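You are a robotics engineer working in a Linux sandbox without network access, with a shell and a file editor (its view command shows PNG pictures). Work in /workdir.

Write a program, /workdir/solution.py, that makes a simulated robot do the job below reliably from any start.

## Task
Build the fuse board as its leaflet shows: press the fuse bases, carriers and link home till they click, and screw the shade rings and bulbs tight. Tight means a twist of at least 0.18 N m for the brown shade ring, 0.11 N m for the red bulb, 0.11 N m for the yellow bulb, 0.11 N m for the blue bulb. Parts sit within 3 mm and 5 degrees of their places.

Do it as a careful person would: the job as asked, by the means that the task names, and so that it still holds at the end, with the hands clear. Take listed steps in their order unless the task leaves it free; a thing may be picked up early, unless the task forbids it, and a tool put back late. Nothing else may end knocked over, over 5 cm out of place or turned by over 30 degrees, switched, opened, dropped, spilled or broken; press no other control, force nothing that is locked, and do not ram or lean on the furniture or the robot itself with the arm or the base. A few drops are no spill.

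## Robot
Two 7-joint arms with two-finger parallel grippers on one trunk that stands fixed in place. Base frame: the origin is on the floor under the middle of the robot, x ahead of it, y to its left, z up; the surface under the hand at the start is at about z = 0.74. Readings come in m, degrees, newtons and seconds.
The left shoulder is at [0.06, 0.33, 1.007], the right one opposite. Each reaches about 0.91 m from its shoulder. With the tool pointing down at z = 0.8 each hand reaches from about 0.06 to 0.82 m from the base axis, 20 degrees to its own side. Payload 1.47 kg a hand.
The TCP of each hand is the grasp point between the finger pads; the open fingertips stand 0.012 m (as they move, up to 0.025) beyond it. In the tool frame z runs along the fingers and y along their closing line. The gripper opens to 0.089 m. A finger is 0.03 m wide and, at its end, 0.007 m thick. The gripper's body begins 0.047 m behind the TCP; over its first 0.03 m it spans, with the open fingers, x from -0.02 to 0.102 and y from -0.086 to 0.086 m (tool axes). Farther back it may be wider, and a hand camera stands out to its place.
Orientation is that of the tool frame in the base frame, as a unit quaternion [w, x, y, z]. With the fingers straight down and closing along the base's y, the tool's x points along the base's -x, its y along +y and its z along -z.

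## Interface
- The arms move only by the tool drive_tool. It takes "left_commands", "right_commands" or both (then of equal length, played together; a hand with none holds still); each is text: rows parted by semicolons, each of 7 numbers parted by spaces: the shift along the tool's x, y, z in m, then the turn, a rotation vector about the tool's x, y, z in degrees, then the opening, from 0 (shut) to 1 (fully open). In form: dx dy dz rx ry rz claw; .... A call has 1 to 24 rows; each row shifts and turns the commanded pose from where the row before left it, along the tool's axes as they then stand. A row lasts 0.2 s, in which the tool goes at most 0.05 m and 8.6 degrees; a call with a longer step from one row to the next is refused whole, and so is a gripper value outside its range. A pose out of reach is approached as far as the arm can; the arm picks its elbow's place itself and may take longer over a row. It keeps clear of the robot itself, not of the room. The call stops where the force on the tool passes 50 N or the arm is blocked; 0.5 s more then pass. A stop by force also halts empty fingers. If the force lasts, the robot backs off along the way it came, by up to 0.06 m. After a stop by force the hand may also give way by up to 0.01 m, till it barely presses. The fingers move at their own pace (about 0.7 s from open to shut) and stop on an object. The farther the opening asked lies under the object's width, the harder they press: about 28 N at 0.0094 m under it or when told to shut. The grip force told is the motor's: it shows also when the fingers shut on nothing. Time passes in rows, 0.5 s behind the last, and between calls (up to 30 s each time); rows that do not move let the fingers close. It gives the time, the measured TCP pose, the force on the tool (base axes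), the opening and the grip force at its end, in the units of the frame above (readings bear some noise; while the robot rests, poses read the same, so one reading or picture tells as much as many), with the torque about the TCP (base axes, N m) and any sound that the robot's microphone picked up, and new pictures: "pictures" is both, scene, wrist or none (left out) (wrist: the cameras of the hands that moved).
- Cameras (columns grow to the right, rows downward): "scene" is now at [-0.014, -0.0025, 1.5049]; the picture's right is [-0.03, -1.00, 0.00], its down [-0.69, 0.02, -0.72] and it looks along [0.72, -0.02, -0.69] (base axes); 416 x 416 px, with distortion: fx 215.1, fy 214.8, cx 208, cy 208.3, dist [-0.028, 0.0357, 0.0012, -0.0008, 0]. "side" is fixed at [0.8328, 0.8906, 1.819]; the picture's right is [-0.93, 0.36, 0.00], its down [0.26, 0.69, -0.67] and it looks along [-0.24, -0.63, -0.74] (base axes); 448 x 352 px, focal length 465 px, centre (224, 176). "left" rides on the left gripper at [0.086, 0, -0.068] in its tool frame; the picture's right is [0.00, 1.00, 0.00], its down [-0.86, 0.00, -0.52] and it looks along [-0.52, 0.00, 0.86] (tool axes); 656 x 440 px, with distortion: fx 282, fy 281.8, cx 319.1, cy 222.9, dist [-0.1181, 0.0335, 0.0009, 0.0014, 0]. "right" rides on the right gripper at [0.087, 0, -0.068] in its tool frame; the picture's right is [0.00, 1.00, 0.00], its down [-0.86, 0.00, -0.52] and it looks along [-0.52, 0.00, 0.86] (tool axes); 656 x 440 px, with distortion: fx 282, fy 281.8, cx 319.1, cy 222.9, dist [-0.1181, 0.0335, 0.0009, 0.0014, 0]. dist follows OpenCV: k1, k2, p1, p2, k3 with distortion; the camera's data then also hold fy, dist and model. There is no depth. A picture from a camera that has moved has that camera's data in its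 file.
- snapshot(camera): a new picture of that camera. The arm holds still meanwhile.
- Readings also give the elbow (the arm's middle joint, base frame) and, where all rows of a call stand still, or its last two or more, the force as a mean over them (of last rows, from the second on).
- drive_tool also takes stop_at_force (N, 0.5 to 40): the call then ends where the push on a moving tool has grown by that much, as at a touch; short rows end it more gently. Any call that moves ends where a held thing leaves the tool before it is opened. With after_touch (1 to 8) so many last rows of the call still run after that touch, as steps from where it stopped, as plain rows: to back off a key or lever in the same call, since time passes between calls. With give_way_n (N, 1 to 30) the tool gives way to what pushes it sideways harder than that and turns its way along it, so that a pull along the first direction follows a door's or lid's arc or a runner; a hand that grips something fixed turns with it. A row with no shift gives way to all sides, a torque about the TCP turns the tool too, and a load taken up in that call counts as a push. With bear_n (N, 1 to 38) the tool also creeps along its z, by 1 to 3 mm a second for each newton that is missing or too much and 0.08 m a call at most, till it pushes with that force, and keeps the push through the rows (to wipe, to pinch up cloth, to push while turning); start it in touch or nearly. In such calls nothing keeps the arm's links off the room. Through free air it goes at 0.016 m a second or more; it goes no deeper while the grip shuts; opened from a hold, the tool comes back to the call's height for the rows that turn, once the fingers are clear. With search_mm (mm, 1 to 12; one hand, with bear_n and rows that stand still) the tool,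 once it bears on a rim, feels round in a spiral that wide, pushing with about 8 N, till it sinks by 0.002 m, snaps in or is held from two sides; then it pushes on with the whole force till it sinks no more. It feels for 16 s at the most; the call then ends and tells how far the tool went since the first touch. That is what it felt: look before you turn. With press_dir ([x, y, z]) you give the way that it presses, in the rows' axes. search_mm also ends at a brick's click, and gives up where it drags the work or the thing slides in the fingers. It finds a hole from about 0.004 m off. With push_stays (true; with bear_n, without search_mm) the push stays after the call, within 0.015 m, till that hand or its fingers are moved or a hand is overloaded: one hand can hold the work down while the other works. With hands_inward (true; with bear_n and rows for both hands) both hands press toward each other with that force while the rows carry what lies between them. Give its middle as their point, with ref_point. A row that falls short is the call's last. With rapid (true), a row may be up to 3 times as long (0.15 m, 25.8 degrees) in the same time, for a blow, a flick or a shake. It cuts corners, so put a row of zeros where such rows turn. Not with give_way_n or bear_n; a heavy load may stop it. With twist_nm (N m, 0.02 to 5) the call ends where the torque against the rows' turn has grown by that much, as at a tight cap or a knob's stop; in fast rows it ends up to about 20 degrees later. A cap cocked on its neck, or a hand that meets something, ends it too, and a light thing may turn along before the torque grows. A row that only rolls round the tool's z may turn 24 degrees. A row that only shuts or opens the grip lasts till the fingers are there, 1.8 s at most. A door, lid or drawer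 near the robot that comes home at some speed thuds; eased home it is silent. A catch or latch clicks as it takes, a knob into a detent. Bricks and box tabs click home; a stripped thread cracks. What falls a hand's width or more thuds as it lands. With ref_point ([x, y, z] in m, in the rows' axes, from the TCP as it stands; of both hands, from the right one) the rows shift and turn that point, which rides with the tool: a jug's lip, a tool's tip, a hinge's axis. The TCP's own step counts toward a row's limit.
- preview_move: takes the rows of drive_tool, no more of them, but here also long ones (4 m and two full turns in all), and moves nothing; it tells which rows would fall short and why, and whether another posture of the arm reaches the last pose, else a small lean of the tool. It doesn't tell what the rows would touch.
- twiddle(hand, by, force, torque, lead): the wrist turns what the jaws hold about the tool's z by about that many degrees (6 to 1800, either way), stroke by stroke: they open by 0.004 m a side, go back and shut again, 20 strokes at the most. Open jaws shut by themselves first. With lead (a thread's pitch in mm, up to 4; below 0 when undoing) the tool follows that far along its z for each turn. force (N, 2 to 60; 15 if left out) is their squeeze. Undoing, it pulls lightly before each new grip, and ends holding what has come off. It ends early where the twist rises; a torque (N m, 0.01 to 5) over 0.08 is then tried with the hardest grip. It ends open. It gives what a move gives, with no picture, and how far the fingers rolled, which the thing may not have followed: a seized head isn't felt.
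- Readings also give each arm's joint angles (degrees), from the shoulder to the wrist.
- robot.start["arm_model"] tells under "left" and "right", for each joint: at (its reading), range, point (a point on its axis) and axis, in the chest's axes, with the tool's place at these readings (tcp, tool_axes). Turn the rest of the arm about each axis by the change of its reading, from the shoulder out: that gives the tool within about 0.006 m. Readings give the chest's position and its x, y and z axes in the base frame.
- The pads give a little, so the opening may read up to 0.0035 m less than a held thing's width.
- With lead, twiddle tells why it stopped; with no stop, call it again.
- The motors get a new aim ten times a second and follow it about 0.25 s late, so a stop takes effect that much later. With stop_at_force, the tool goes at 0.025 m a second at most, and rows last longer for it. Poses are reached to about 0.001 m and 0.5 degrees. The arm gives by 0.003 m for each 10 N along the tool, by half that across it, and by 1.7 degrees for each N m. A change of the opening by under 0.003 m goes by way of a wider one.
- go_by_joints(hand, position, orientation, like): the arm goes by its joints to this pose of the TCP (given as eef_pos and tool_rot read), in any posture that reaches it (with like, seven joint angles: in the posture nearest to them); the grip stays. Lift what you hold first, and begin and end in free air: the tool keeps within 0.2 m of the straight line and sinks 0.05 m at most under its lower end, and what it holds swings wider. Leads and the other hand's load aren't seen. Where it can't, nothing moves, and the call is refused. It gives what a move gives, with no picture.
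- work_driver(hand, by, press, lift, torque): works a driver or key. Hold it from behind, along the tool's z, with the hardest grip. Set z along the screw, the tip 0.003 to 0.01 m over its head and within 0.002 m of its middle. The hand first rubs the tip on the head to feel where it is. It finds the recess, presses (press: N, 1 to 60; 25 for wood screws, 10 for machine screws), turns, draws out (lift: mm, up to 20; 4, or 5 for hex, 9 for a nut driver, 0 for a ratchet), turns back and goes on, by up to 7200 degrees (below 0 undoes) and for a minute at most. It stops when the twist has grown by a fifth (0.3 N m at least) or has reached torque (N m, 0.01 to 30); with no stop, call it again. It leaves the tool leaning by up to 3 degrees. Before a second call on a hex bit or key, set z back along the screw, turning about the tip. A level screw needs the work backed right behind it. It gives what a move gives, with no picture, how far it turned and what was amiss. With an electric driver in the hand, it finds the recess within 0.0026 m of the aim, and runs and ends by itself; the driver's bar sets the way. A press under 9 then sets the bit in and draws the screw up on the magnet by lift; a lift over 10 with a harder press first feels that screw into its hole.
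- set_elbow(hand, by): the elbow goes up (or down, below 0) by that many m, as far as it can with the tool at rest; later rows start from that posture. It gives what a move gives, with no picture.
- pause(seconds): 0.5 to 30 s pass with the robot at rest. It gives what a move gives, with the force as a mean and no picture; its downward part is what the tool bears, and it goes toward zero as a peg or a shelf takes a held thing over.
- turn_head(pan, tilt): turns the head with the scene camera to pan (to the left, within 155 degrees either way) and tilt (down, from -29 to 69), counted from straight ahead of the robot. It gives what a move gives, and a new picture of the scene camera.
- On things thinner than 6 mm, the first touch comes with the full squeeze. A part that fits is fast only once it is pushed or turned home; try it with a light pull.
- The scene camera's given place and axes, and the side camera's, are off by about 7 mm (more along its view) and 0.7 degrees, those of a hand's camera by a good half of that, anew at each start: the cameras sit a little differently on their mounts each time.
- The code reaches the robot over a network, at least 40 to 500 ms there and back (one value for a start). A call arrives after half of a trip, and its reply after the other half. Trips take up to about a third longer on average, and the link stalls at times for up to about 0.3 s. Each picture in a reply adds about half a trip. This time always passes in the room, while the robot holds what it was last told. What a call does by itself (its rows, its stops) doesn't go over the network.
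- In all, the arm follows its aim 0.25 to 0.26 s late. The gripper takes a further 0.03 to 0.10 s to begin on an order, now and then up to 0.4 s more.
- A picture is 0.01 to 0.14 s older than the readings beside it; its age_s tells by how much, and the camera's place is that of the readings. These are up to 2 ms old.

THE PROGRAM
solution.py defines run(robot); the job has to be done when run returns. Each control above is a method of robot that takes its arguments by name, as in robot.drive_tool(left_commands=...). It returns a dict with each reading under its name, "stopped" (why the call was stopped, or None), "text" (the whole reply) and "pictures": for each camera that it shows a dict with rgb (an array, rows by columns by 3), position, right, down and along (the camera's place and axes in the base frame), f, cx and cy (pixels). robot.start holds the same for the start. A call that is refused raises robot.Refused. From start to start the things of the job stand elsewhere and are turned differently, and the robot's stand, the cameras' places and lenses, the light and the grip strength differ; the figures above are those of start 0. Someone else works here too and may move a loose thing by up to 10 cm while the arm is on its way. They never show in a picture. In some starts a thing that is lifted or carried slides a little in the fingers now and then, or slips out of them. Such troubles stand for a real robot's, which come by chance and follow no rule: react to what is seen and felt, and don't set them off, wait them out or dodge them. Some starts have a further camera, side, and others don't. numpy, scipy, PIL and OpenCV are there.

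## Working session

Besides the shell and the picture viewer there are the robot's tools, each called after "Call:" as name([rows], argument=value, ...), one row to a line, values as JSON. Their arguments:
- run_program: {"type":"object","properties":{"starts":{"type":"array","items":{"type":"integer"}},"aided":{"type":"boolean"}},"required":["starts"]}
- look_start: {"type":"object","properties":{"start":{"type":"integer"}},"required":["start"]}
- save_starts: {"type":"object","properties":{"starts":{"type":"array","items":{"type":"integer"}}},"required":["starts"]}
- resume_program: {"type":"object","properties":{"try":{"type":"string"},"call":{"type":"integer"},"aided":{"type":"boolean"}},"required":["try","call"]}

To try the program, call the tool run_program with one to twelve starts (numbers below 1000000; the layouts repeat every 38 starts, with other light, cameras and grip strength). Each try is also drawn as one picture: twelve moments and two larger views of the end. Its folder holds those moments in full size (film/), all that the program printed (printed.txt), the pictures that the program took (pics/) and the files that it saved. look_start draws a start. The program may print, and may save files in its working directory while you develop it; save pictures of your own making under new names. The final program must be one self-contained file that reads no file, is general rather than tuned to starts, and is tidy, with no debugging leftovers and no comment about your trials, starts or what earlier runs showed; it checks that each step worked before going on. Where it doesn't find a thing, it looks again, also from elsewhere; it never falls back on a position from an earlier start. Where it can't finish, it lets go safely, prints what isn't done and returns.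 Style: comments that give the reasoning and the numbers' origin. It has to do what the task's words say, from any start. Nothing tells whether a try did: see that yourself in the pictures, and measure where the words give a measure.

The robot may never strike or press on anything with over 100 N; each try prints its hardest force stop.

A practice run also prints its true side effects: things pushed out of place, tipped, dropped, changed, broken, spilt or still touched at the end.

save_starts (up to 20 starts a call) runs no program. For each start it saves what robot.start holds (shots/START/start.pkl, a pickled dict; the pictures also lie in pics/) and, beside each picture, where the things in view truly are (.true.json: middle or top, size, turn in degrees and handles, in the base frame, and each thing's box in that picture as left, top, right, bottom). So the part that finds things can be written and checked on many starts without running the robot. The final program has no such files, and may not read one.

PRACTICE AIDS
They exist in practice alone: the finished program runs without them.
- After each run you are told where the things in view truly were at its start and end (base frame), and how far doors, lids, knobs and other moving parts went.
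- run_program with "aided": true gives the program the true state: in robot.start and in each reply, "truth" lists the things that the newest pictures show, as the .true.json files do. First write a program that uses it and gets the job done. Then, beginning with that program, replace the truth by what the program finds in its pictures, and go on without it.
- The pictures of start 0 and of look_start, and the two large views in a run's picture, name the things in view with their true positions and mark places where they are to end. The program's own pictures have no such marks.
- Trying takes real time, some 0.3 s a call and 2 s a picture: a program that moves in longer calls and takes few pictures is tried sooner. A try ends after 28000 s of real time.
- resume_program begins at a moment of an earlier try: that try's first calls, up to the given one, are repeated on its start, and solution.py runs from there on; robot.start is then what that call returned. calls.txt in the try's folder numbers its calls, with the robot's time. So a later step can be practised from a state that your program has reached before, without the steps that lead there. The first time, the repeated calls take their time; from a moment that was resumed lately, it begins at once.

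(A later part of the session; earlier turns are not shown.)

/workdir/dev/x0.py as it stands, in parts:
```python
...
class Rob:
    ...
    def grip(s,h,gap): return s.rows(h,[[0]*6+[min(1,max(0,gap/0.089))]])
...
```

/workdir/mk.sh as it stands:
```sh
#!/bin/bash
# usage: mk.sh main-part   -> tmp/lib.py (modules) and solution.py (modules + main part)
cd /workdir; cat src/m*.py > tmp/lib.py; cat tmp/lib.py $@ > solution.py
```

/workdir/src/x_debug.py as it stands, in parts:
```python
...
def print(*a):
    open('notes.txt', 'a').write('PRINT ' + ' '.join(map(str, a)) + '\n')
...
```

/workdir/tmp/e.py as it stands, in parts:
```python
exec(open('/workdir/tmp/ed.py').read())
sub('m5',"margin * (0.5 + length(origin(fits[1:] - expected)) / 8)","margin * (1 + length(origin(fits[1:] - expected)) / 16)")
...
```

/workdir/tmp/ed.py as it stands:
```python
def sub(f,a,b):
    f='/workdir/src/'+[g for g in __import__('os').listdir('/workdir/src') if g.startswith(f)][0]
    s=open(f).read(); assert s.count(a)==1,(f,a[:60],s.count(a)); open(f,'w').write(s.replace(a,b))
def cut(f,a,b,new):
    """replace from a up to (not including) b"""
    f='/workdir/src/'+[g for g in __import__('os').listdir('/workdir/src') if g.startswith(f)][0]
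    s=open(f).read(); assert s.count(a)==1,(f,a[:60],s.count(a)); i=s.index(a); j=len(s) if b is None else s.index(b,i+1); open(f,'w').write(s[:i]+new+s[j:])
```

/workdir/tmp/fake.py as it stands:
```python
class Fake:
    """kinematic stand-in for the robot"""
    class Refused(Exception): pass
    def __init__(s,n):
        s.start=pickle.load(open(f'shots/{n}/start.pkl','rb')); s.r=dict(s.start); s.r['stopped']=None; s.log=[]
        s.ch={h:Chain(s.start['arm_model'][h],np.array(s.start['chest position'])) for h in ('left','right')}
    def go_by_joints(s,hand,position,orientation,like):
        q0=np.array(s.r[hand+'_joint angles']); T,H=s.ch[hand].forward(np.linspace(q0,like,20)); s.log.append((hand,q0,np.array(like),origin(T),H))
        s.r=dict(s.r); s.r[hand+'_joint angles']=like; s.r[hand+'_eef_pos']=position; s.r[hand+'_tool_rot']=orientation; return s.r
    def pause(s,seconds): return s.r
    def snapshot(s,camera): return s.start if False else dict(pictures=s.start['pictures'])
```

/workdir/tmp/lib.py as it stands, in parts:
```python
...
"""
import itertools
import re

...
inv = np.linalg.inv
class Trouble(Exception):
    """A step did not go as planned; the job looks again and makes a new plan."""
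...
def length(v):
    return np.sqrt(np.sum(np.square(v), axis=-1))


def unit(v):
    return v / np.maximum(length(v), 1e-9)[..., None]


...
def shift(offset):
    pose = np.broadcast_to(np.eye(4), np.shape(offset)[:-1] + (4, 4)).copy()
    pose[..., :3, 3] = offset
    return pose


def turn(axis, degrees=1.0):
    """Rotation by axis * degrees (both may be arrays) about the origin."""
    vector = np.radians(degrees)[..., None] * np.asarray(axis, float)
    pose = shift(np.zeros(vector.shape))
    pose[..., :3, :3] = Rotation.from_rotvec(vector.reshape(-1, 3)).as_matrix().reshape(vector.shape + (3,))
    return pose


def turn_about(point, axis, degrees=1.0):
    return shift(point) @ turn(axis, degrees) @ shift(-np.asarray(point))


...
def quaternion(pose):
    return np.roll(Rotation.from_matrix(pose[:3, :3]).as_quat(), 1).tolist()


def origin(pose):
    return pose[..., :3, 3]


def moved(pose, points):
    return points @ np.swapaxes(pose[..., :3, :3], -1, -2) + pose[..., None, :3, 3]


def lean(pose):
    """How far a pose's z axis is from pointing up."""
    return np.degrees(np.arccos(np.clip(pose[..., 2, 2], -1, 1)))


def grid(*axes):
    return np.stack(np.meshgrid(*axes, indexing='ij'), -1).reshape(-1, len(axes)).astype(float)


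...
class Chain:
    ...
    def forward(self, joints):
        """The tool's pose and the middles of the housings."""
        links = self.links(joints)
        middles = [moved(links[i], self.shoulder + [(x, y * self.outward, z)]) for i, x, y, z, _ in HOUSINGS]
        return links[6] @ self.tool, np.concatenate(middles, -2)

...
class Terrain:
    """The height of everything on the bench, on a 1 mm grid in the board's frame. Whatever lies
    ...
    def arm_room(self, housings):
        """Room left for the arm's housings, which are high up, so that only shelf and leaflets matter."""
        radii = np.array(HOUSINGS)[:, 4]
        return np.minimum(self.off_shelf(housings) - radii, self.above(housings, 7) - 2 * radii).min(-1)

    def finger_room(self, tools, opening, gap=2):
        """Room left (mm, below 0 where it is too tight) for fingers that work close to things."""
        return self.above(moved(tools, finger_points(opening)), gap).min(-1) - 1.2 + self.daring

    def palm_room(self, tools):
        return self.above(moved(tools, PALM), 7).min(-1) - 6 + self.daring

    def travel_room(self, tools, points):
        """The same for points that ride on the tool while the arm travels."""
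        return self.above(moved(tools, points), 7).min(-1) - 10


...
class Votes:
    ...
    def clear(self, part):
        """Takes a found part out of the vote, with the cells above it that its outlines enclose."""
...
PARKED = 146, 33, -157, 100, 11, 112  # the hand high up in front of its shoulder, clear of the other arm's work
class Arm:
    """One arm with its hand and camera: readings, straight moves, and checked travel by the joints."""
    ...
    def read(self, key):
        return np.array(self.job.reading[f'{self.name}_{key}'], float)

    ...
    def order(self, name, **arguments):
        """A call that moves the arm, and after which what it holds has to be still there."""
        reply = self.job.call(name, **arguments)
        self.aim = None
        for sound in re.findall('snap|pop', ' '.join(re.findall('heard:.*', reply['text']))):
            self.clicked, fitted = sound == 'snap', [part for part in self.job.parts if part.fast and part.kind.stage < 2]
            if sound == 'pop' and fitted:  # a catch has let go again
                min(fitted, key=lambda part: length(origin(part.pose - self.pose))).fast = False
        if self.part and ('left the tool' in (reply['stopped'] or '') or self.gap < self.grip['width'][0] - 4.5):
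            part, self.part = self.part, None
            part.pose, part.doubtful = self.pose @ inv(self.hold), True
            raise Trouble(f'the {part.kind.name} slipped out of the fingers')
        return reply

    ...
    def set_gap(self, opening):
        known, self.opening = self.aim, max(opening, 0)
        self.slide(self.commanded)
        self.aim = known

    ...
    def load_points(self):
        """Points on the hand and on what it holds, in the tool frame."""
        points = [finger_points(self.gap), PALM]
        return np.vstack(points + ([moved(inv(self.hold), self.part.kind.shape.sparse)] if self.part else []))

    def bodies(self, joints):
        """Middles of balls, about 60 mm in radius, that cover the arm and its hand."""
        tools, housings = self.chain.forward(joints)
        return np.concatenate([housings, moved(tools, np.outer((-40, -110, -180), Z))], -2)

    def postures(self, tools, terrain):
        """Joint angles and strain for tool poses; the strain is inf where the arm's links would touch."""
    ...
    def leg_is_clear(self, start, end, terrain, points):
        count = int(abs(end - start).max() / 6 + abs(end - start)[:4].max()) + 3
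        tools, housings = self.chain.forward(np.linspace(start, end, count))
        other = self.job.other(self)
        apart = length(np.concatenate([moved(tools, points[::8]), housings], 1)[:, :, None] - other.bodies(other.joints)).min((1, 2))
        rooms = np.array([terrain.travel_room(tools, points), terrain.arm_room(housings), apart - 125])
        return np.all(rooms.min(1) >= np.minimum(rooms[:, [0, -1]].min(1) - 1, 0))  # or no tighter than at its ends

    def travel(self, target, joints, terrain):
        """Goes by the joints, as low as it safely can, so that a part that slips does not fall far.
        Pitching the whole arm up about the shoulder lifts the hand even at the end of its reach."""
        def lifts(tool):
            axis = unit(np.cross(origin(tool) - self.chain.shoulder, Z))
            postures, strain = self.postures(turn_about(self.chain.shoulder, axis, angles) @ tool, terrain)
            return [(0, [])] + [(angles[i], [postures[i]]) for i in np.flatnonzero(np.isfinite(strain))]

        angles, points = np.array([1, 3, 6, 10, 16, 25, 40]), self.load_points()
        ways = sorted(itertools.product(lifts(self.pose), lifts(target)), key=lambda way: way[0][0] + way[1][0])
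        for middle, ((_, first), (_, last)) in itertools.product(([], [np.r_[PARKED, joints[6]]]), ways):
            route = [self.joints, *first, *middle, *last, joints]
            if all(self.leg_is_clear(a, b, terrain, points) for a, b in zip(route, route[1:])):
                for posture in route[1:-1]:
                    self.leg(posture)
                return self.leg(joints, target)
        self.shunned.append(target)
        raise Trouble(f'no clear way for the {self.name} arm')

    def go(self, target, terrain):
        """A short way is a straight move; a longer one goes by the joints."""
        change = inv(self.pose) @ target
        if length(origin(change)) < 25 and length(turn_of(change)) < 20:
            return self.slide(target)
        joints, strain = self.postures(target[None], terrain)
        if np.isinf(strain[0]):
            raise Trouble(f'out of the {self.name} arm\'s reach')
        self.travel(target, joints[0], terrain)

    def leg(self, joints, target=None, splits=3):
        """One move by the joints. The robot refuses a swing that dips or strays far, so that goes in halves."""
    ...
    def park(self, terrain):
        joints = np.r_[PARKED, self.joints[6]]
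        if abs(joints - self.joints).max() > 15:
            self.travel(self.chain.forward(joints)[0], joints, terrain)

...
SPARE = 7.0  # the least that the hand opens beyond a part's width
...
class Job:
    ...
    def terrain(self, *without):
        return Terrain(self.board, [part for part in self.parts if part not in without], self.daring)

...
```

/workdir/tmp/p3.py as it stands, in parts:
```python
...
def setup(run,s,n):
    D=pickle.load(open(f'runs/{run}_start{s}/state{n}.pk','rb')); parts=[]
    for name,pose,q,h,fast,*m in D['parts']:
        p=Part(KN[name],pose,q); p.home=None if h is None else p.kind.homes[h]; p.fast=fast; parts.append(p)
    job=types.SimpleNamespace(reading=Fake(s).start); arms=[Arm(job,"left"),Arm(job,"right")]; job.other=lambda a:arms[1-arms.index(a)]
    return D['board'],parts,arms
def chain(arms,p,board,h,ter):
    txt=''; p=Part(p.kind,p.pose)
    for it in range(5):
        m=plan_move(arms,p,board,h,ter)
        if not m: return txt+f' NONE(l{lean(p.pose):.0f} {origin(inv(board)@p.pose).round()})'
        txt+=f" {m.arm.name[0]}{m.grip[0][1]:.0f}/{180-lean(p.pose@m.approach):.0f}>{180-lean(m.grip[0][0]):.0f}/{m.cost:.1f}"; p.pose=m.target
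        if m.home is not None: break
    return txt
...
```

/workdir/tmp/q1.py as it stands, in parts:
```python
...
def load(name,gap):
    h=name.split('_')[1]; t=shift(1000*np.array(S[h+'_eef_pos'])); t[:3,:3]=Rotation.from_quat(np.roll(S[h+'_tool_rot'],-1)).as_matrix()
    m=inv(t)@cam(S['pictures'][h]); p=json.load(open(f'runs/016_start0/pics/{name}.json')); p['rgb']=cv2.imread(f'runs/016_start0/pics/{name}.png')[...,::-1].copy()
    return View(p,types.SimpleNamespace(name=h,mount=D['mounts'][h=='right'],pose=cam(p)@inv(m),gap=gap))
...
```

```bash
cd /workdir; grep -n -A1 -E "^(23[3-9]|24[0-6]|25[2-5]) " runs/024_start8/replies.txt | cut -c1-330 | grep -v '^--'; echo; sed -n '/^22[0-9] move/,/^260 move/p' runs/024_start4/notes.txt;  grep -n -A1 -E "^(24[2-9]) " runs/024_start4/replies.txt | cut -c1-330 | grep -v '^--'
```

```text
300:233 drive_tool {'stop_at_force': 10} time_s: 451.2 | left joints allow a turn about the tool's z of: [290.0, -70.0]
301-      way [ 0.16 -0.78 28.34] n 1 err [0.04 0.88 0.36] [-0.12  0.2  -0.11] F [-0.4 -0.1 -0.6] T [ 0.04 -0.05 -0.01] gap 13.9
302:234 go_by_joints {'hand': 'left'} time_s: 454.6
303:235 go_by_joints {'hand': 'left'} time_s: 456.2
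304:236 pause {'seconds': 0.5} time_s: 457.6
305:237 snapshot {'camera': 'left'} taken
306:238 drive_tool {} time_s: 459.6 | left joints allow a turn about the tool's z of: [210.0, -180.0]
307-      way [-3.27 -0.12 -2.58] n 1 err [1.57 0.32 0.98] [-0.24  0.19 -0.02] F [0.6 0.5 0. ] T [-0.04  0.    0.04] gap 13.9
308:239 pause {'seconds': 0.5} time_s: 461.0
309:240 snapshot {'camera': 'left'} taken
310:241 drive_tool {'stop_at_force': 4} time_s: 463.9 | left joints allow a turn about the tool's z of: [210.0, -180.0] | stopped in row 5 (left hand): the force on the tool changed by as much as was asked; the commanded pose now lies on the row's line, as far along as the tool got
311-      way [ -0.31   0.3  -13.08] n 1 err [ 0.01 -0.2   3.68] [-0.24  0.18 -0.15] F [-0.8  0.   0.4] T [0.05 0.   0.03] gap 13.9
312:242 drive_tool {'bear_n': 12, 'press_dir': [-0.11187176222846756, -0.003995420079588127, 0.9937146197144757], 'search_mm': 3} time_s: 469.9 | left joints allow a turn about the tool's z of: [210.0, -180.0] | the left tool went since the first touch: [-0.0014, 0.0021, -0.0109] | stopped in row 2 (left hand): it sank and bears
313-      way [0. 0. 0.] n 2 err [ -1.1   1.8 -11.1] [-0.81  0.46  0.07] F [ 0.5 -0.2 -0.9] T [0.03 0.09 0.  ] gap 13.9
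314:243 drive_tool {'stop_at_force': 18} time_s: 472.4 | left joints allow a turn about the tool's z of: [210.0, -180.0] | heard: pop | stopped in row 8 (left hand): the force on the tool changed by as much as was asked; the commanded pose now lies on the row's line, as far along as the tool got
315-      way [  0.   0. -35.] n 1 err [ 1.  -0.8 33.2] [-0.12 -0.11  0.11] F [ 0.6 -0.2 -0.4] T [ 0.   -0.04 -0.02] gap 13.9
316:244 drive_tool {'stop_at_force': 30} time_s: 475.7 | left joints allow a turn about the tool's z of: [210.0, -180.0] | heard: snap, snap | stopped in row 11 (left hand): the force on the tool changed by as much as was asked; the commanded pose now lies on the row's line, as far along as the tool got
317-      way [  0.   0. -35.] n 1 err [ 1.5 -0.2 31.8] [ 0.01 -0.24 -0.11] F [ 3.  -0.7 -1.6] T [-0.03 -0.12 -0.02] gap 13.9
318:245 drive_tool {} time_s: 477.1 | left joints allow a turn about the tool's z of: [210.0, -180.0]
319-      way [0. 0. 0.] n 1 err [-1.9  0.2  0. ] [ 0.    0.58 -0.01] F [ 0.3  0.3 -0.4] T [-0.07 -0.01 -0.03] gap 21.2
320:246 drive_tool {} time_s: 479.0 | left joints allow a turn about the tool's z of: [210.0, -180.0]
321-      way [-4.99  0.99 49.74] n 1 err [-0.81  0.11  0.26] [ 0.   -0.11  0.  ] F [-0.4 -0.6  0. ] T [-0.02 -0.02  0.02] gap 21.2
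328:252 go_by_joints {'hand': 'left'} time_s: 489.8
329:253 drive_tool {'stop_at_force': 3} time_s: 493.3 | left joints allow a turn about the tool's z of: [110.0, -270.0] | stopped in row 13 (left hand): the force on the tool changed by as much as was asked; the commanded pose now lies on the row's line, as far along as the tool got
330-      way [ -0.28   0.73 -19.9 ] n 1 err [-0.32 -0.13 12.3 ] [0.08 0.08 0.27] F [0.5 0.2 0.6] T [-0.02 -0.02  0.03] gap 0.0
331:254 drive_tool {'stop_at_force': 18} time_s: 495.5 | left joints allow a turn about the tool's z of: [110.0, -270.0] | stopped in row 6 (left hand): the force on the tool changed by as much as was asked; the commanded pose now lies on the row's line, as far along as the tool got
332-      way [  0.   0. -35.] n 1 err [ 0.4  0.1 35. ] [-0.  0.  0.] F [0.7 0.8 1.8] T [-0.01  0.04  0.02] gap 0.0
333:255 drive_tool {'stop_at_force': 30} time_s: 498.5 | left joints allow a turn about the tool's z of: [110.0, -270.0] | stopped in row 10 (left hand): the force on the tool changed by as much as was asked; the commanded pose now lies on the row's line, as far along as the tool got
334-      way [  0.   0. -35.] n 1 err [ 0.3 -0.1 34.9] [-0.  0.  0.] F [-0.1  0.9  1.1] T [ 0.01  0.   -0.04] gap 0.0

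311:242 pause {'seconds': 0.5} time_s: 467.4
312:243 snapshot {'camera': 'left'} taken
313:244 drive_tool {'stop_at_force': 4} time_s: 470.2 | left joints allow a turn about the tool's z of: [210.0, -180.0]
314-      way [ -0.61   0.13 -12.59] n 1 err [ 0.31  0.07 -0.81] [ 0.25 -0.27  0.03] F [ 0.  -0.2 -0.4] T [-0.01  0.02  0.01] gap 13.7
315:245 drive_tool {'stop_at_force': 3} time_s: 472.6 | left joints allow a turn about the tool's z of: [210.0, -180.0] | stopped in row 7 (left hand): the force on the tool changed by as much as was asked; the commanded pose now lies on the row's line, as far along as the tool got
316-      way [ -0.31  -0.07 -26.19] n 1 err [-0.39 -0.43 23.09] [ 0.25 -0.15  0.03] F [ 0.3  0.3 -0.5] T [0.01 0.   0.03] gap 13.7
317:246 drive_tool {'bear_n': 12, 'press_dir': [0.0019959880240718562, 0.004001975988144073, 0.99999000006], 'search_mm': 3} time_s: 476.5 | left joints allow a turn about the tool's z of: [210.0, -180.0] | the left tool went since the first touch: [0.0002, 0.0004, -0.0079] | heard: snap, pop | stopped in row 2 (left hand): it s
318-      way [0. 0. 0.] n 2 err [  0.5   0.5 -10.3] [-0.46  0.34  0.34] F [-0.9 -0.1  1.1] T [-0.02 -0.01 -0.01] gap 13.7
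319:247 drive_tool {'stop_at_force': 18} time_s: 478.6 | left joints allow a turn about the tool's z of: [210.0, -180.0] | heard: snap | stopped in row 6 (left hand): the force on the tool changed by as much as was asked; the commanded pose now lies on the row's line, as far along as the tool got
320-      way [  0.   0. -35.] n 1 err [-0.1  0.  34.9] [ 0.   -0.11 -0.11] F [-0.6 -0.3 -0.3] T [ 0.01 -0.15 -0.01] gap 13.7
321:248 drive_tool {} time_s: 479.9 | left joints allow a turn about the tool's z of: [210.0, -180.0]
322-      way [0. 0. 0.] n 1 err [0. 0. 0.] [0. 0. 0.] F [-0.8 -0.2 -0.5] T [-0.01  0.03  0.04] gap 21.2
323:249 drive_tool {} time_s: 481.9 | left joints allow a turn about the tool's z of: [200.0, -180.0]
324-      way [ 0.3  0.2 50. ] n 1 err [-0.6 -0.4  0.6] [-0.    0.11 -0.  ] F [-1.9 -0.4 -0.4] T [-0.02 -0.09 -0.01] gap 21.2
```

```bash
cd /workdir; cat > tmp/r1.py <<'E'
exec(open('tmp/p3.py').read().split("if __name__")[0])
import json
print(open('runs/024_start13/printed.txt').read()[:500])
D=pickle.load(open('runs/024_start13/v219.pk','rb'))
board,parts,arms=setup('024',13,223)
ter=Terrain(board,parts)
tool=D['tool']
p=[q for q in parts if q.kind.name=='medium fuse carrier'][0]
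print(origin(p.pose),lean(p.pose), tool.round(2))
now=shift([0,0,-29])@tool@shift(-50*Z)
R=arms[1]; L=arms[0]
j,s=R.postures(now[None],ter); print(j,s)
print(R.chain.range)
E
python tmp/r1.py; ls runs/024_start13/pics | tail -3; grep -c . runs/024_start13/calls.txt
```

```text
fast 5 calls 223 cpu 65 MB 322 troubles 36

[362.7  154.72 755.02] 39.61068824002658 [[ -0.01   1.     0.   362.5 ]
 [  0.94   0.01  -0.35 166.8 ]
 [ -0.35  -0.    -0.94 794.3 ]
 [  0.     0.     0.     1.  ]]
[[ 83.16  55.53 -34.53  66.07  17.13  82.75 -37.9 ]] [0.]
[[-175.  175.]
 [-116.  118.]
 [-175.  175.]
 [  -3.  181.]
 [-175.  175.]
 [ -95.  178.]
 [-175.  175.]]
248_right.png
256_right.json
256_right.png
223
```

```bash
cd /workdir; cat >> tmp/r1.py <<'E'
job=R.job
job.reading=dict(job.reading)
job.reading['right_joint angles']=j[0].tolist(); job.reading['right_eef_pos']=(origin(now)/1000).tolist(); job.reading['right_tool_rot']=quaternion(now); job.reading['right_finger_gap']=0.0732
job.reading['left_joint angles']=list(PARKED)+[0]
def rooms(self,start,end,terrain,points):
    count = int(abs(end - start).max() / 6 + abs(end - start)[:4].max()) + 3
    tools, housings = self.chain.forward(np.linspace(start, end, count))
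    other = self.job.other(self)
    apart = length(np.concatenate([moved(tools, points[::8]), housings], 1)[:, :, None] - other.bodies(other.joints)).min((1, 2))
    rooms = np.array([terrain.travel_room(tools, points), terrain.arm_room(housings), apart - 125])
    print(start.round(),end.round(),rooms.min(1).round(),rooms[:,0].round(),rooms[:,-1].round(), origin(tools)[rooms[2].argmin()].round())
    return np.all(rooms.min(1) >= np.minimum(rooms[:, [0, -1]].min(1) - 1, 0))
Arm.leg_is_clear=rooms
print(origin(R.chain.forward(np.r_[PARKED,0])[0]),origin(L.chain.forward(np.r_[PARKED,0])[0]))
Arm.leg=lambda *a,**k:print('LEG')
try: R.park(ter)
except Trouble as e: print(e)
E
python tmp/r1.py | head -60
```

```text
fast 5 calls 223 cpu 65 MB 322 troubles 36

[362.7  154.72 755.02] 39.61068824002658 [[ -0.01   1.     0.   362.5 ]
 [  0.94   0.01  -0.35 166.8 ]
 [ -0.35  -0.    -0.94 794.3 ]
 [  0.     0.     0.     1.  ]]
[[ 83.16  55.53 -34.53  66.07  17.13  82.75 -37.9 ]] [0.]
[[-175.  175.]
 [-116.  118.]
 [-175.  175.]
 [  -3.  181.]
 [-175.  175.]
 [ -95.  178.]
 [-175.  175.]]
[ 332.48 -300.26 1220.31] [ 332.44  300.12 1220.36]
[ 83.  56. -35.  66.  17.  83. -38.] [ 146.   33. -157.  100.   11.  112.  -38.] [ 23.  95. -39.] [ 23. 194.  54.] [143.  95. 365.] [427.  79. 990.]
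[ 83.  56. -35.  66.  17.  83. -38.] [ 150.   33. -160.  100.   10.  112.  -36.] [ 23.  92. -41.] [ 23. 194.  54.] [143.  92. 373.] [423.  83. 994.]
[ 83.  56. -35.  66.  17.  83. -38.] [ 83.  55. -35.  66.  17.  83. -38.] [ 23. 194.  43.] [ 23. 194.  54.] [ 35. 196.  43.] [364. 187. 823.]
[ 83.  55. -35.  66.  17.  83. -38.] [ 146.   33. -157.  100.   11.  112.  -38.] [ 35.  95. -40.] [ 35. 196.  43.] [143.  95. 365.] [426.  85. 986.]
[ 83.  56. -35.  66.  17.  83. -38.] [ 83.  55. -35.  66.  17.  83. -38.] [ 23. 194.  43.] [ 23. 194.  54.] [ 35. 196.  43.] [364. 187. 823.]
[ 83.  55. -35.  66.  17.  83. -38.] [ 150.   33. -160.  100.   10.  112.  -36.] [ 35.  92. -42.] [ 35. 196.  43.] [143.  92. 373.] [422.  88. 992.]
[ 83.  56. -35.  66.  17.  83. -38.] [ 153.   35. -162.  100.   10.  112.  -36.] [ 23.  89. -41.] [ 23. 194.  54.] [141.  89. 377.] [421.  84. 998.]
[ 83.  56. -35.  66.  17.  83. -38.] [ 84.  53. -36.  66.  17.  83. -38.] [ 23. 194.  21.] [ 23. 194.  54.] [ 55. 194.  21.] [367. 192. 844.]
[ 84.  53. -36.  66.  17.  83. -38.] [ 146.   33. -157.  100.   11.  112.  -38.] [ 55.  95. -43.] [ 55. 194.  21.] [143.  95. 365.] [424.  96. 982.]
[ 83.  56. -35.  66.  17.  83. -38.] [ 83.  55. -35.  66.  17.  83. -38.] [ 23. 194.  43.] [ 23. 194.  54.] [ 35. 196.  43.] [364. 187. 823.]
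[ 83.  55. -35.  66.  17.  83. -38.] [ 153.   35. -162.  100.   10.  112.  -36.] [ 35.  89. -42.] [ 35. 196.  43.] [141.  89. 377.] [421.  89. 994.]
[ 83.  56. -35.  66.  17.  83. -38.] [ 84.  53. -36.  66.  17.  83. -38.] [ 23. 194.  21.] [ 23. 194.  54.] [ 55. 194.  21.] [367. 192. 844.]
[ 84.  53. -36.  66.  17.  83. -38.] [ 150.   33. -160.  100.   10.  112.  -36.] [ 55.  92. -44.] [ 55. 194.  21.] [143.  92. 373.] [421.  98. 987.]
[ 83.  56. -35.  66.  17.  83. -38.] [ 157.   37. -166.  100.    9.  111.  -35.] [ 23.  86. -40.] [ 23. 194.  54.] [140.  86. 384.] [ 419.   87. 1000.]
[ 83.  56. -35.  66.  17.  83. -38.] [ 84.  53. -36.  66.  17.  83. -38.] [ 23. 194.  21.] [ 23. 194.  54.] [ 55. 194.  21.] [367. 192. 844.]
[ 84.  53. -36.  66.  17.  83. -38.] [ 153.   35. -162.  100.   10.  112.  -36.] [ 55.  89. -44.] [ 55. 194.  21.] [141.  89. 377.] [420.  99. 989.]
[ 83.  56. -35.  66.  17.  83. -38.] [ 83.  55. -35.  66.  17.  83. -38.] [ 23. 194.  43.] [ 23. 194.  54.] [ 35. 196.  43.] [364. 187. 823.]
[ 83.  55. -35.  66.  17.  83. -38.] [ 157.   37. -166.  100.    9.  111.  -35.] [ 35.  86. -41.] [ 35. 196.  43.] [140.  86. 384.] [ 419.   89. 1001.]
[ 83.  56. -35.  66.  17.  83. -38.] [ 84.  53. -36.  66.  17.  83. -38.] [ 23. 194.  21.] [ 23. 194.  54.] [ 55. 194.  21.] [367. 192. 844.]
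[ 84.  53. -36.  66.  17.  83. -38.] [ 157.   37. -166.  100.    9.  111.  -35.] [ 55.  86. -43.] [ 55. 194.  21.] [140.  86. 384.] [418.  98. 995.]
[ 83.  56. -35.  66.  17.  83. -38.] [ 146.   33. -157.  100.   11.  112.  -38.] [ 23.  95. -39.] [ 23. 194.  54.] [143.  95. 365.] [427.  79. 990.]
[ 83.  56. -35.  66.  17.  83. -38.] [ 146.   33. -157.  100.   11.  112.  -38.] [ 23.  95. -39.] [ 23. 194.  54.] [143.  95. 365.] [427.  79. 990.]
[ 83.  56. -35.  66.  17.  83. -38.] [ 83.  55. -35.  66.  17.  83. -38.] [ 23. 194.  43.] [ 23. 194.  54.] [ 35. 196.  43.] [364. 187. 823.]
[ 83.  55. -35.  66.  17.  83. -38.] [ 146.   33. -157.  100.   11.  112.  -38.] [ 35.  95. -40.] [ 35. 196.  43.] [143.  95. 365.] [426.  85. 986.]
[ 83.  56. -35.  66.  17.  83. -38.] [ 83.  55. -35.  66.  17.  83. -38.] [ 23. 194.  43.] [ 23. 194.  54.] [ 35. 196.  43.] [364. 187. 823.]
[ 83.  55. -35.  66.  17.  83. -38.] [ 146.   33. -157.  100.   11.  112.  -38.] [ 35.  95. -40.] [ 35. 196.  43.] [143.  95. 365.] [426.  85. 986.]
[ 83.  56. -35.  66.  17.  83. -38.] [ 146.   33. -157.  100.   11.  112.  -38.] [ 23.  95. -39.] [ 23. 194.  54.] [143.  95. 365.] [427.  79. 990.]
[ 83.  56. -35.  66.  17.  83. -38.] [ 84.  53. -36.  66.  17.  83. -38.] [ 23. 194.  21.] [ 23. 194.  54.] [ 55. 194.  21.] [367. 192. 844.]
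[ 84.  53. -36.  66.  17.  83. -38.] [ 146.   33. -157.  100.   11.  112.  -38.] [ 55.  95. -43.] [ 55. 194.  21.] [143.  95. 365.] [424.  96. 982.]
[ 83.  56. -35.  66.  17.  83. -38.] [ 83.  55. -35.  66.  17.  83. -38.] [ 23. 194.  43.] [ 23. 194.  54.] [ 35. 196.  43.] [364. 187. 823.]
[ 83.  55. -35.  66.  17.  83. -38.] [ 146.   33. -157.  100.   11.  112.  -38.] [ 35.  95. -40.] [ 35. 196.  43.] [143.  95. 365.] [426.  85. 986.]
[ 83.  56. -35.  66.  17.  83. -38.] [ 84.  53. -36.  66.  17.  83. -38.] [ 23. 194.  21.] [ 23. 194.  54.] [ 55. 194.  21.] [367. 192. 844.]
[ 84.  53. -36.  66.  17.  83. -38.] [ 146.   33. -157.  100.   11.  112.  -38.] [ 55.  95. -43.] [ 55. 194.  21.] [143.  95. 365.] [424.  96. 982.]
[ 83.  56. -35.  66.  17.  83. -38.] [ 146.   33. -157.  100.   11.  112.  -38.] [ 23.  95. -39.] [ 23. 194.  54.] [143.  95. 365.] [427.  79. 990.]
[ 83.  56. -35.  66.  17.  83. -38.] [ 84.  53. -36.  66.  17.  83. -38.] [ 23. 194.  21.] [ 23. 194.  54.] [ 55. 194.  21.] [367. 192. 844.]
[ 84.  53. -36.  66.  17.  83. -38.] [ 146.   33. -157.  100.   11.  112.  -38.] [ 55.  95. -43.] [ 55. 194.  21.] [143.  95. 365.] [424.  96. 982.]
[ 83.  56. -35.  66.  17.  83. -38.] [ 83.  55. -35.  66.  17.  83. -38.] [ 23. 194.  43.] [ 23. 194.  54.] [ 35. 196.  43.] [364. 187. 823.]
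[ 83.  55. -35.  66.  17.  83. -38.] [ 146.   33. -157.  100.   11.  112.  -38.] [ 35.  95. -40.] [ 35. 196.  43.] [143.  95. 365.] [426.  85. 986.]
[ 83.  56. -35.  66.  17.  83. -38.] [ 84.  53. -36.  66.  17.  83. -38.] [ 23. 194.  21.] [ 23. 194.  54.] [ 55. 194.  21.] [367. 192. 844.]
[ 84.  53. -36.  66.  17.  83. -38.] [ 146.   33. -157.  100.   11.  112.  -38.] [ 55.  95. -43.] [ 55. 194.  21.] [143.  95. 365.] [424.  96. 982.]
no clear way for the right arm
```

```bash
cd /workdir; cat tmp/ed.py; cat > tmp/e1.py <<'E'
exec(open('/workdir/tmp/ed.py').read())
cut('m6', "    def travel(self", "    def go(self", '''    def stopovers(self, tool, terrain):
        """Postures, each with a cost, in which the arm is pitched up about its shoulder from a tool pose (which lifts
        the hand even at the end of its reach), and maybe also swung to its own side, away from the other arm."""
        shoulder, (ups, swings) = self.chain.shoulder, grid((1, 3, 6, 10, 16, 25, 40), (0, 30)).T
        pitched = turn_about(shoulder, unit(np.cross(origin(tool) - shoulder, Z)), ups) @ tool
        joints, strain = self.postures(turn_about(shoulder, Z, self.chain.outward * swings) @ pitched, terrain)
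        return [(ups[i] + swings[i] + 1, joints[i]) for i in np.flatnonzero(np.isfinite(strain))]

    def travel(self, target, joints, terrain):
        """Goes by the joints, on the cheapest clear route. That is a low one, so that a part that slips does not fall far."""
        costs, stops = zip((0, self.joints), (0, joints), (90, np.r_[PARKED, joints[6]]),
                           *self.stopovers(self.pose, terrain), *self.stopovers(target, terrain))
        points, routes, reached = self.load_points(), [(0, [0])], set()
        while routes:
            cost, route = heapq.heappop(routes)
            if route[-1] in reached or route[1:] and not self.leg_is_clear(stops[route[-2]], stops[route[-1]], terrain, points):
                continue
            if route[-1] == 1:
                for index in route[1:-1]:
                    self.leg(stops[index])
                return self.leg(joints, target)
            reached.add(route[-1])
            for index, toll in enumerate(costs):
                heapq.heappush(routes, (cost + toll, route + [index]))
        self.shunned.append(target)
        raise Trouble(f'no clear way for the {self.name} arm')

''')
sub('m0', "import itertools\n", "import heapq\nimport itertools\n")
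sub('m6', """            part.pose, part.doubtful = self.pose @ inv(self.hold), True
""", """            part.pose, part.doubtful = self.pose @ inv(self.hold), True
            self.set_gap(self.grip['width'][0] + SPARE)  # so that it is not dragged along if it hangs by a corner
""")
E
python tmp/e1.py; ./mk.sh src/x_debug.py; python tmp/r1.py | tail -22 | cut -c1-150
```

```text
def sub(f,a,b):
    f='/workdir/src/'+[g for g in __import__('os').listdir('/workdir/src') if g.startswith(f)][0]
    s=open(f).read(); assert s.count(a)==1,(f,a[:60],s.count(a)); open(f,'w').write(s.replace(a,b))
def cut(f,a,b,new):
    """replace from a up to (not including) b"""
    f='/workdir/src/'+[g for g in __import__('os').listdir('/workdir/src') if g.startswith(f)][0]
    s=open(f).read(); assert s.count(a)==1,(f,a[:60],s.count(a)); i=s.index(a); j=len(s) if b is None else s.index(b,i+1); open(f,'w').write(s[:i]+new+s[j:])
[ 83.  55. -35.  66.  17.  83. -38.] [ 153.   35. -162.  100.   10.  112.  -36.] [ 35.  89. -42.] [ 35. 196.  43.] [141.  89. 377.] [421.  89. 994.]
[ 84.  53. -36.  66.  17.  83. -38.] [ 150.   33. -160.  100.   10.  112.  -36.] [ 55.  92. -44.] [ 55. 194.  21.] [143.  92. 373.] [421.  98. 987.]
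[ 83.  56. -35.  66.  17.  83. -38.] [ 157.   37. -166.  100.    9.  111.  -35.] [ 23.  86. -40.] [ 23. 194.  54.] [140.  86. 384.] [ 419.   87. 1000.
[ 84.  53. -36.  66.  17.  83. -38.] [ 153.   35. -162.  100.   10.  112.  -36.] [ 55.  89. -44.] [ 55. 194.  21.] [141.  89. 377.] [420.  99. 989.]
[ 83.  55. -35.  66.  17.  83. -38.] [ 157.   37. -166.  100.    9.  111.  -35.] [ 35.  86. -41.] [ 35. 196.  43.] [140.  86. 384.] [ 419.   89. 1001.
[ 84.  53. -36.  66.  17.  83. -38.] [ 157.   37. -166.  100.    9.  111.  -35.] [ 55.  86. -43.] [ 55. 194.  21.] [140.  86. 384.] [418.  98. 995.]
[ 83.  56. -35.  66.  17.  83. -38.] [ 53.  55. -35.  66.  17.  83. -38.] [-53. 105.  52.] [ 23. 194.  54.] [-31. 123. 243.] [385. 171. 813.]
[ 83.  55. -35.  66.  17.  83. -38.] [ 53.  55. -35.  66.  17.  83. -38.] [-46. 108.  42.] [ 35. 196.  43.] [-31. 123. 243.] [379. 178. 823.]
[ 83.  56. -35.  66.  17.  83. -38.] [ 54.  53. -36.  66.  17.  83. -38.] [-44. 122.  50.] [ 23. 194.  54.] [ -9. 146. 234.] [393. 167. 816.]
[ 83.  55. -35.  66.  17.  83. -38.] [ 54.  53. -36.  66.  17.  83. -38.] [-38. 125.  40.] [ 35. 196.  43.] [ -9. 146. 234.] [387. 174. 824.]
[ 84.  53. -36.  66.  17.  83. -38.] [ 53.  55. -35.  66.  17.  83. -38.] [-34. 114.  21.] [ 55. 194.  21.] [-31. 123. 243.] [375. 188. 843.]
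[ 83.  56. -35.  66.  17.  83. -38.] [ 55.  50. -37.  66.  17.  83. -38.] [-31. 146.  46.] [ 23. 194.  54.] [ 24. 156. 220.] [402. 163. 821.]
[ 84.  53. -36.  66.  17.  83. -38.] [ 54.  53. -36.  66.  17.  83. -38.] [-24. 131.  20.] [ 55. 194.  21.] [ -9. 146. 234.] [382. 183. 844.]
[ 83.  55. -35.  66.  17.  83. -38.] [ 55.  50. -37.  66.  17.  83. -38.] [-24. 149.  37.] [ 35. 196.  43.] [ 24. 156. 220.] [396. 169. 829.]
[ 84.  53. -36.  66.  17.  83. -38.] [ 55.  50. -37.  66.  17.  83. -38.] [-10. 156.  17.] [ 55. 194.  21.] [ 24. 156. 220.] [390. 179. 846.]
[ 83.  56. -35.  66.  17.  83. -38.] [ 56.  46. -39.  66.  16.  83. -37.] [-13. 153.  39.] [ 23. 194.  54.] [ 71. 153. 206.] [421. 153. 835.]
[ 83.  55. -35.  66.  17.  83. -38.] [ 56.  46. -39.  66.  16.  83. -37.] [ -6. 153.  30.] [ 35. 196.  43.] [ 71. 153. 206.] [415. 160. 840.]
[ 84.  53. -36.  66.  17.  83. -38.] [ 56.  46. -39.  66.  16.  83. -37.] [  8. 153.  12.] [ 55. 194.  21.] [ 71. 153. 206.] [408. 169. 855.]
[ 56.  46. -39.  66.  16.  83. -37.] [ 146.   33. -157.  100.   11.  112.  -38.] [ 71.  95. 149.] [ 71. 153. 206.] [143.  95. 365.] [ 534. -102. 1078.
LEG
LEG
LEG
```

```bash
cd /workdir; cat > tmp/r2.py <<'E'
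exec(open('tmp/p3.py').read().split("if __name__")[0])
import glob,collections
rng=np.random.default_rng(0); cnt=collections.Counter(); tmax=0
for s in (13,9,4):
    n=sorted(int(f.split('state')[1][:-3]) for f in glob.glob(f'runs/024_start{s}/state*.pk'))[0]
    board,parts,arms=setup('024',s,n); ter=Terrain(board,parts); job=arms[0].job; job.reading=dict(job.reading)
    def put(a,j,t=None):
        t=a.chain.forward(j)[0] if t is None else t
        job.reading[a.name+'_joint angles']=list(j); job.reading[a.name+'_eef_pos']=(origin(t)/1000).tolist(); job.reading[a.name+'_tool_rot']=quaternion(t)
    for a in arms:
        put(job.other(a),np.r_[PARKED,0])
        N=6000
        pos=moved(board,np.c_[rng.uniform(-330,150,N),rng.uniform(-450,400,N),rng.uniform(0,120,N)])
        tools=shift(pos)@turn(Z,rng.uniform(0,360,N))@turn(Y,180-rng.uniform(0,66,N))@turn(Z,rng.uniform(0,360,N))
        j,st=a.postures(tools,ter); ok=np.isfinite(st)&(ter.palm_room(tools)>0)&(ter.finger_room(tools,80)>0)
        idx=np.flatnonzero(ok); legs=[]
        a.leg=lambda *x,**k: legs.append(1)
        for k in range(120):
            u,v=rng.choice(idx,2); put(a,j[u],tools[u]); legs.clear(); t=time.time()
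            try:
                if k%2: a.travel(tools[v],j[v],ter)
                else: a.park(ter)
                cnt[k%2,len(legs)]+=1
            except Trouble: cnt[k%2,'fail']+=1; print(a.name,origin(tools[u]).round(),j[u].round(),(origin(tools[v]).round(),j[v].round()) if k%2 else 'park'); a.shunned.clear()
            tmax=max(tmax,time.time()-t)
print(sorted(cnt.items(),key=str),tmax)
E
python tmp/r2.py
```

```text
left [403. 164. 851.] [ 32.  39. -45. 146. -83. -85.   9.] park
right [ 418. -207.  853.] [ 24.  40. -45. 141. -89. -85. 102.] park
right [266. -42. 817.] [ 52.  43. -37. 153. -76. -86. -81.] (array([ 724., -412.,  827.]), array([ 12.,  57., -34.,  61.,  26.,  72.,  57.]))
left [ 495. -364.  822.] [ 61.  73. -29.  44.  85.  56. -35.] (array([410., 182., 845.]), array([ 25.,  42., -42., 140., -88., -87., -27.]))
right [304. 224. 875.] [ 93.  56. -34.  57.   0.  91. 160.] park
[((0, 'fail'), 3), ((0, 1), 331), ((0, 2), 23), ((0, 3), 3), ((1, 'fail'), 2), ((1, 1), 229), ((1, 2), 93), ((1, 3), 36)] 0.35895276069641113
```

```bash
cd /workdir; cat > tmp/r3.py <<'E'
exec(open('tmp/p3.py').read().split("if __name__")[0])
board,parts,arms=setup('024',4,80); ter=Terrain(board,parts); job=arms[0].job; job.reading=dict(job.reading)
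def put(a,j,t=None):
    t=a.chain.forward(j)[0] if t is None else t
    job.reading[a.name+'_joint angles']=list(j); job.reading[a.name+'_eef_pos']=(origin(t)/1000).tolist(); job.reading[a.name+'_tool_rot']=quaternion(t)
def rooms(self,start,end,terrain,points):
    count = int(abs(end - start).max() / 6 + abs(end - start)[:4].max()) + 3
    tools, housings = self.chain.forward(np.linspace(start, end, count))
    other = self.job.other(self)
    apart = length(np.concatenate([moved(tools, points[::8]), housings], 1)[:, :, None] - other.bodies(other.joints)).min((1, 2))
    rooms = np.array([terrain.travel_room(tools, points), terrain.arm_room(housings), apart - 125])
    print(start.round(),end.round(),rooms.min(1).round(),rooms[:,0].round(),rooms[:,-1].round())
    return np.all(rooms.min(1) >= np.minimum(rooms[:, [0, -1]].min(1) - 1, 0))
Arm.leg_is_clear=rooms
for a,j in ((arms[1],[ 93,56,-34,57,0,91,160]),(arms[0],[32,39,-45,146,-83,-85,9])):
    put(job.other(a),np.r_[PARKED,0]); put(a,np.array(j,float)); a.leg=lambda *x,**k: print('LEG')
    for c,q in a.stopovers(a.pose,ter): print(c,q.round())
    L=[]
    try: a.park(ter)
    except Trouble: print('fail')
E
python tmp/r3.py | awk 'NR<30 || /fail|LEG/ || !/\] \[/' | cut -c1-150
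```

```text
2.0 [ 93.  55. -34.  57.  -0.  91. 160.]
32.0 [ 63.  55. -34.  57.  -0.  91. 160.]
34.0 [ 64.  53. -35.  57.  -1.  91. 160.]
37.0 [ 64.  50. -36.  57.  -1.  91. 161.]
41.0 [ 66.  47. -38.  57.  -2.  91. 161.]
47.0 [ 68.  41. -40.  57.  -3.  91. 161.]
56.0 [ 74.  33. -46.  57.  -5.  91. 162.]
71.0 [ 92.  20. -64.  57.  -9.  91. 164.]
[ 93.  56. -34.  57.   0.  91. 160.] [ 146.   33. -157.  100.   11.  112.  160.] [ 95.  95. -88.] [ 95. 202.  24.] [132.  95. 365.]
[ 93.  56. -34.  57.   0.  91. 160.] [ 93.  55. -34.  57.  -0.  91. 160.] [ 95. 201.  13.] [ 95. 202.  24.] [106. 201.  13.]
[ 93.  55. -34.  57.  -0.  91. 160.] [ 146.   33. -157.  100.   11.  112.  160.] [106.  95. -87.] [106. 201.  13.] [132.  95. 365.]
[ 93.  56. -34.  57.   0.  91. 160.] [ 151.   33. -160.  100.   10.  112.  162.] [ 95.  91. -80.] [ 95. 202.  24.] [131.  91. 373.]
[ 93.  55. -34.  57.  -0.  91. 160.] [ 151.   33. -160.  100.   10.  112.  162.] [106.  91. -79.] [106. 201.  13.] [131.  91. 373.]
[ 93.  56. -34.  57.   0.  91. 160.] [ 153.   35. -162.  100.   10.  112.  162.] [ 95.  89. -76.] [ 95. 202.  24.] [130.  89. 377.]
[ 93.  55. -34.  57.  -0.  91. 160.] [ 153.   35. -162.  100.   10.  112.  162.] [106.  89. -75.] [106. 201.  13.] [130.  89. 377.]
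[ 93.  56. -34.  57.   0.  91. 160.] [ 157.   37. -166.  100.    9.  111.  163.] [ 95.  85. -69.] [ 95. 202.  24.] [128.  85. 384.]
[ 93.  55. -34.  57.  -0.  91. 160.] [ 157.   37. -166.  100.    9.  111.  163.] [106.  85. -69.] [106. 201.  13.] [128.  85. 384.]
[ 93.  56. -34.  57.   0.  91. 160.] [ 63.  55. -34.  57.  -0.  91. 160.] [ 62. 175.  -4.] [ 95. 202.  24.] [ 64. 175. 167.]
[ 93.  55. -34.  57.  -0.  91. 160.] [ 63.  55. -34.  57.  -0.  91. 160.] [ 64. 175. -14.] [106. 201.  13.] [ 64. 175. 167.]
[ 93.  56. -34.  57.   0.  91. 160.] [ 64.  53. -35.  57.  -1.  91. 160.] [ 78. 174. -11.] [ 95. 202.  24.] [ 85. 174. 156.]
[ 93.  55. -34.  57.  -0.  91. 160.] [ 64.  53. -35.  57.  -1.  91. 160.] [ 80. 174. -20.] [106. 201.  13.] [ 85. 174. 156.]
[ 93.  56. -34.  57.   0.  91. 160.] [ 64.  50. -36.  57.  -1.  91. 161.] [ 95. 171. -21.] [ 95. 202.  24.] [116. 171. 139.]
[ 93.  55. -34.  57.  -0.  91. 160.] [ 64.  50. -36.  57.  -1.  91. 161.] [106. 171. -30.] [106. 201.  13.] [116. 171. 139.]
[ 93.  56. -34.  57.   0.  91. 160.] [ 66.  47. -38.  57.  -2.  91. 161.] [ 95. 166. -36.] [ 95. 202.  24.] [159. 166. 121.]
[ 93.  55. -34.  57.  -0.  91. 160.] [ 66.  47. -38.  57.  -2.  91. 161.] [106. 166. -44.] [106. 201.  13.] [159. 166. 121.]
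[ 93.  56. -34.  57.   0.  91. 160.] [ 68.  41. -40.  57.  -3.  91. 161.] [ 95. 159. -60.] [ 95. 202.  24.] [223. 159. 109.]
[ 93.  55. -34.  57.  -0.  91. 160.] [ 68.  41. -40.  57.  -3.  91. 161.] [106. 159. -67.] [106. 201.  13.] [223. 159. 109.]
[ 93.  56. -34.  57.   0.  91. 160.] [ 74.  33. -46.  57.  -5.  91. 162.] [ 95. 147. -96.] [ 95. 202.  24.] [320. 147. 104.]
[ 93.  55. -34.  57.  -0.  91. 160.] [ 74.  33. -46.  57.  -5.  91. 162.] [ 106.  147. -102.] [106. 201.  13.] [320. 147. 104.]
fail
2.0 [ 33.  39. -46. 146. -83. -86.   9.]
32.0 [  3.  39. -46. 146. -83. -86.   9.]
4.0 [ 35.  38. -48. 146. -82. -87.   9.]
34.0 [  5.  38. -48. 146. -82. -87.   9.]
LEG
LEG
```

```bash
cd /workdir; cat > tmp/e1.py <<'E'
exec(open('/workdir/tmp/ed.py').read())
cut('m6', "        other = self.job.other(self)\n        apart = length(np.conc", "        return np.all(rooms", '''        other = self.job.other(self).bodies(self.job.other(self).joints)
        hand, links = (length(own[:, :, None] - other).min((1, 2)) for own in (moved(tools, points[::4]), housings))
        rooms = np.array([terrain.travel_room(tools, points), terrain.arm_room(housings), hand - 95, links - 125])
''')
E
python tmp/e1.py; ./mk.sh src/x_debug.py; sed -i 's/range(120)/range(300)/' tmp/r2.py; python tmp/r2.py
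```

```text
left [ 288. -284.  884.] [102.  44. -42.  82.  23.  58. -80.] park
right [ 600. -400.  833.] [ 52.  38. -48. 143.  22. -30. 137.] park
right [ 576. -359.  797.] [ 54.  33. -59. 127.  72.  34.  13.] (array([353., 165., 804.]), array([  61.,   57.,  -33.,  101.,  -74.,  -73., -131.]))
right [ 705. -427.  846.] [ 28.  45. -42.  90.  14.  46. -24.] (array([372., -82., 850.]), array([ 45.,  40., -43., 144., -78., -86., -97.]))
[((0, 'fail'), 2), ((0, 1), 824), ((0, 2), 62), ((0, 3), 12), ((1, 'fail'), 2), ((1, 1), 576), ((1, 2), 199), ((1, 3), 123)] 0.33859872817993164
```

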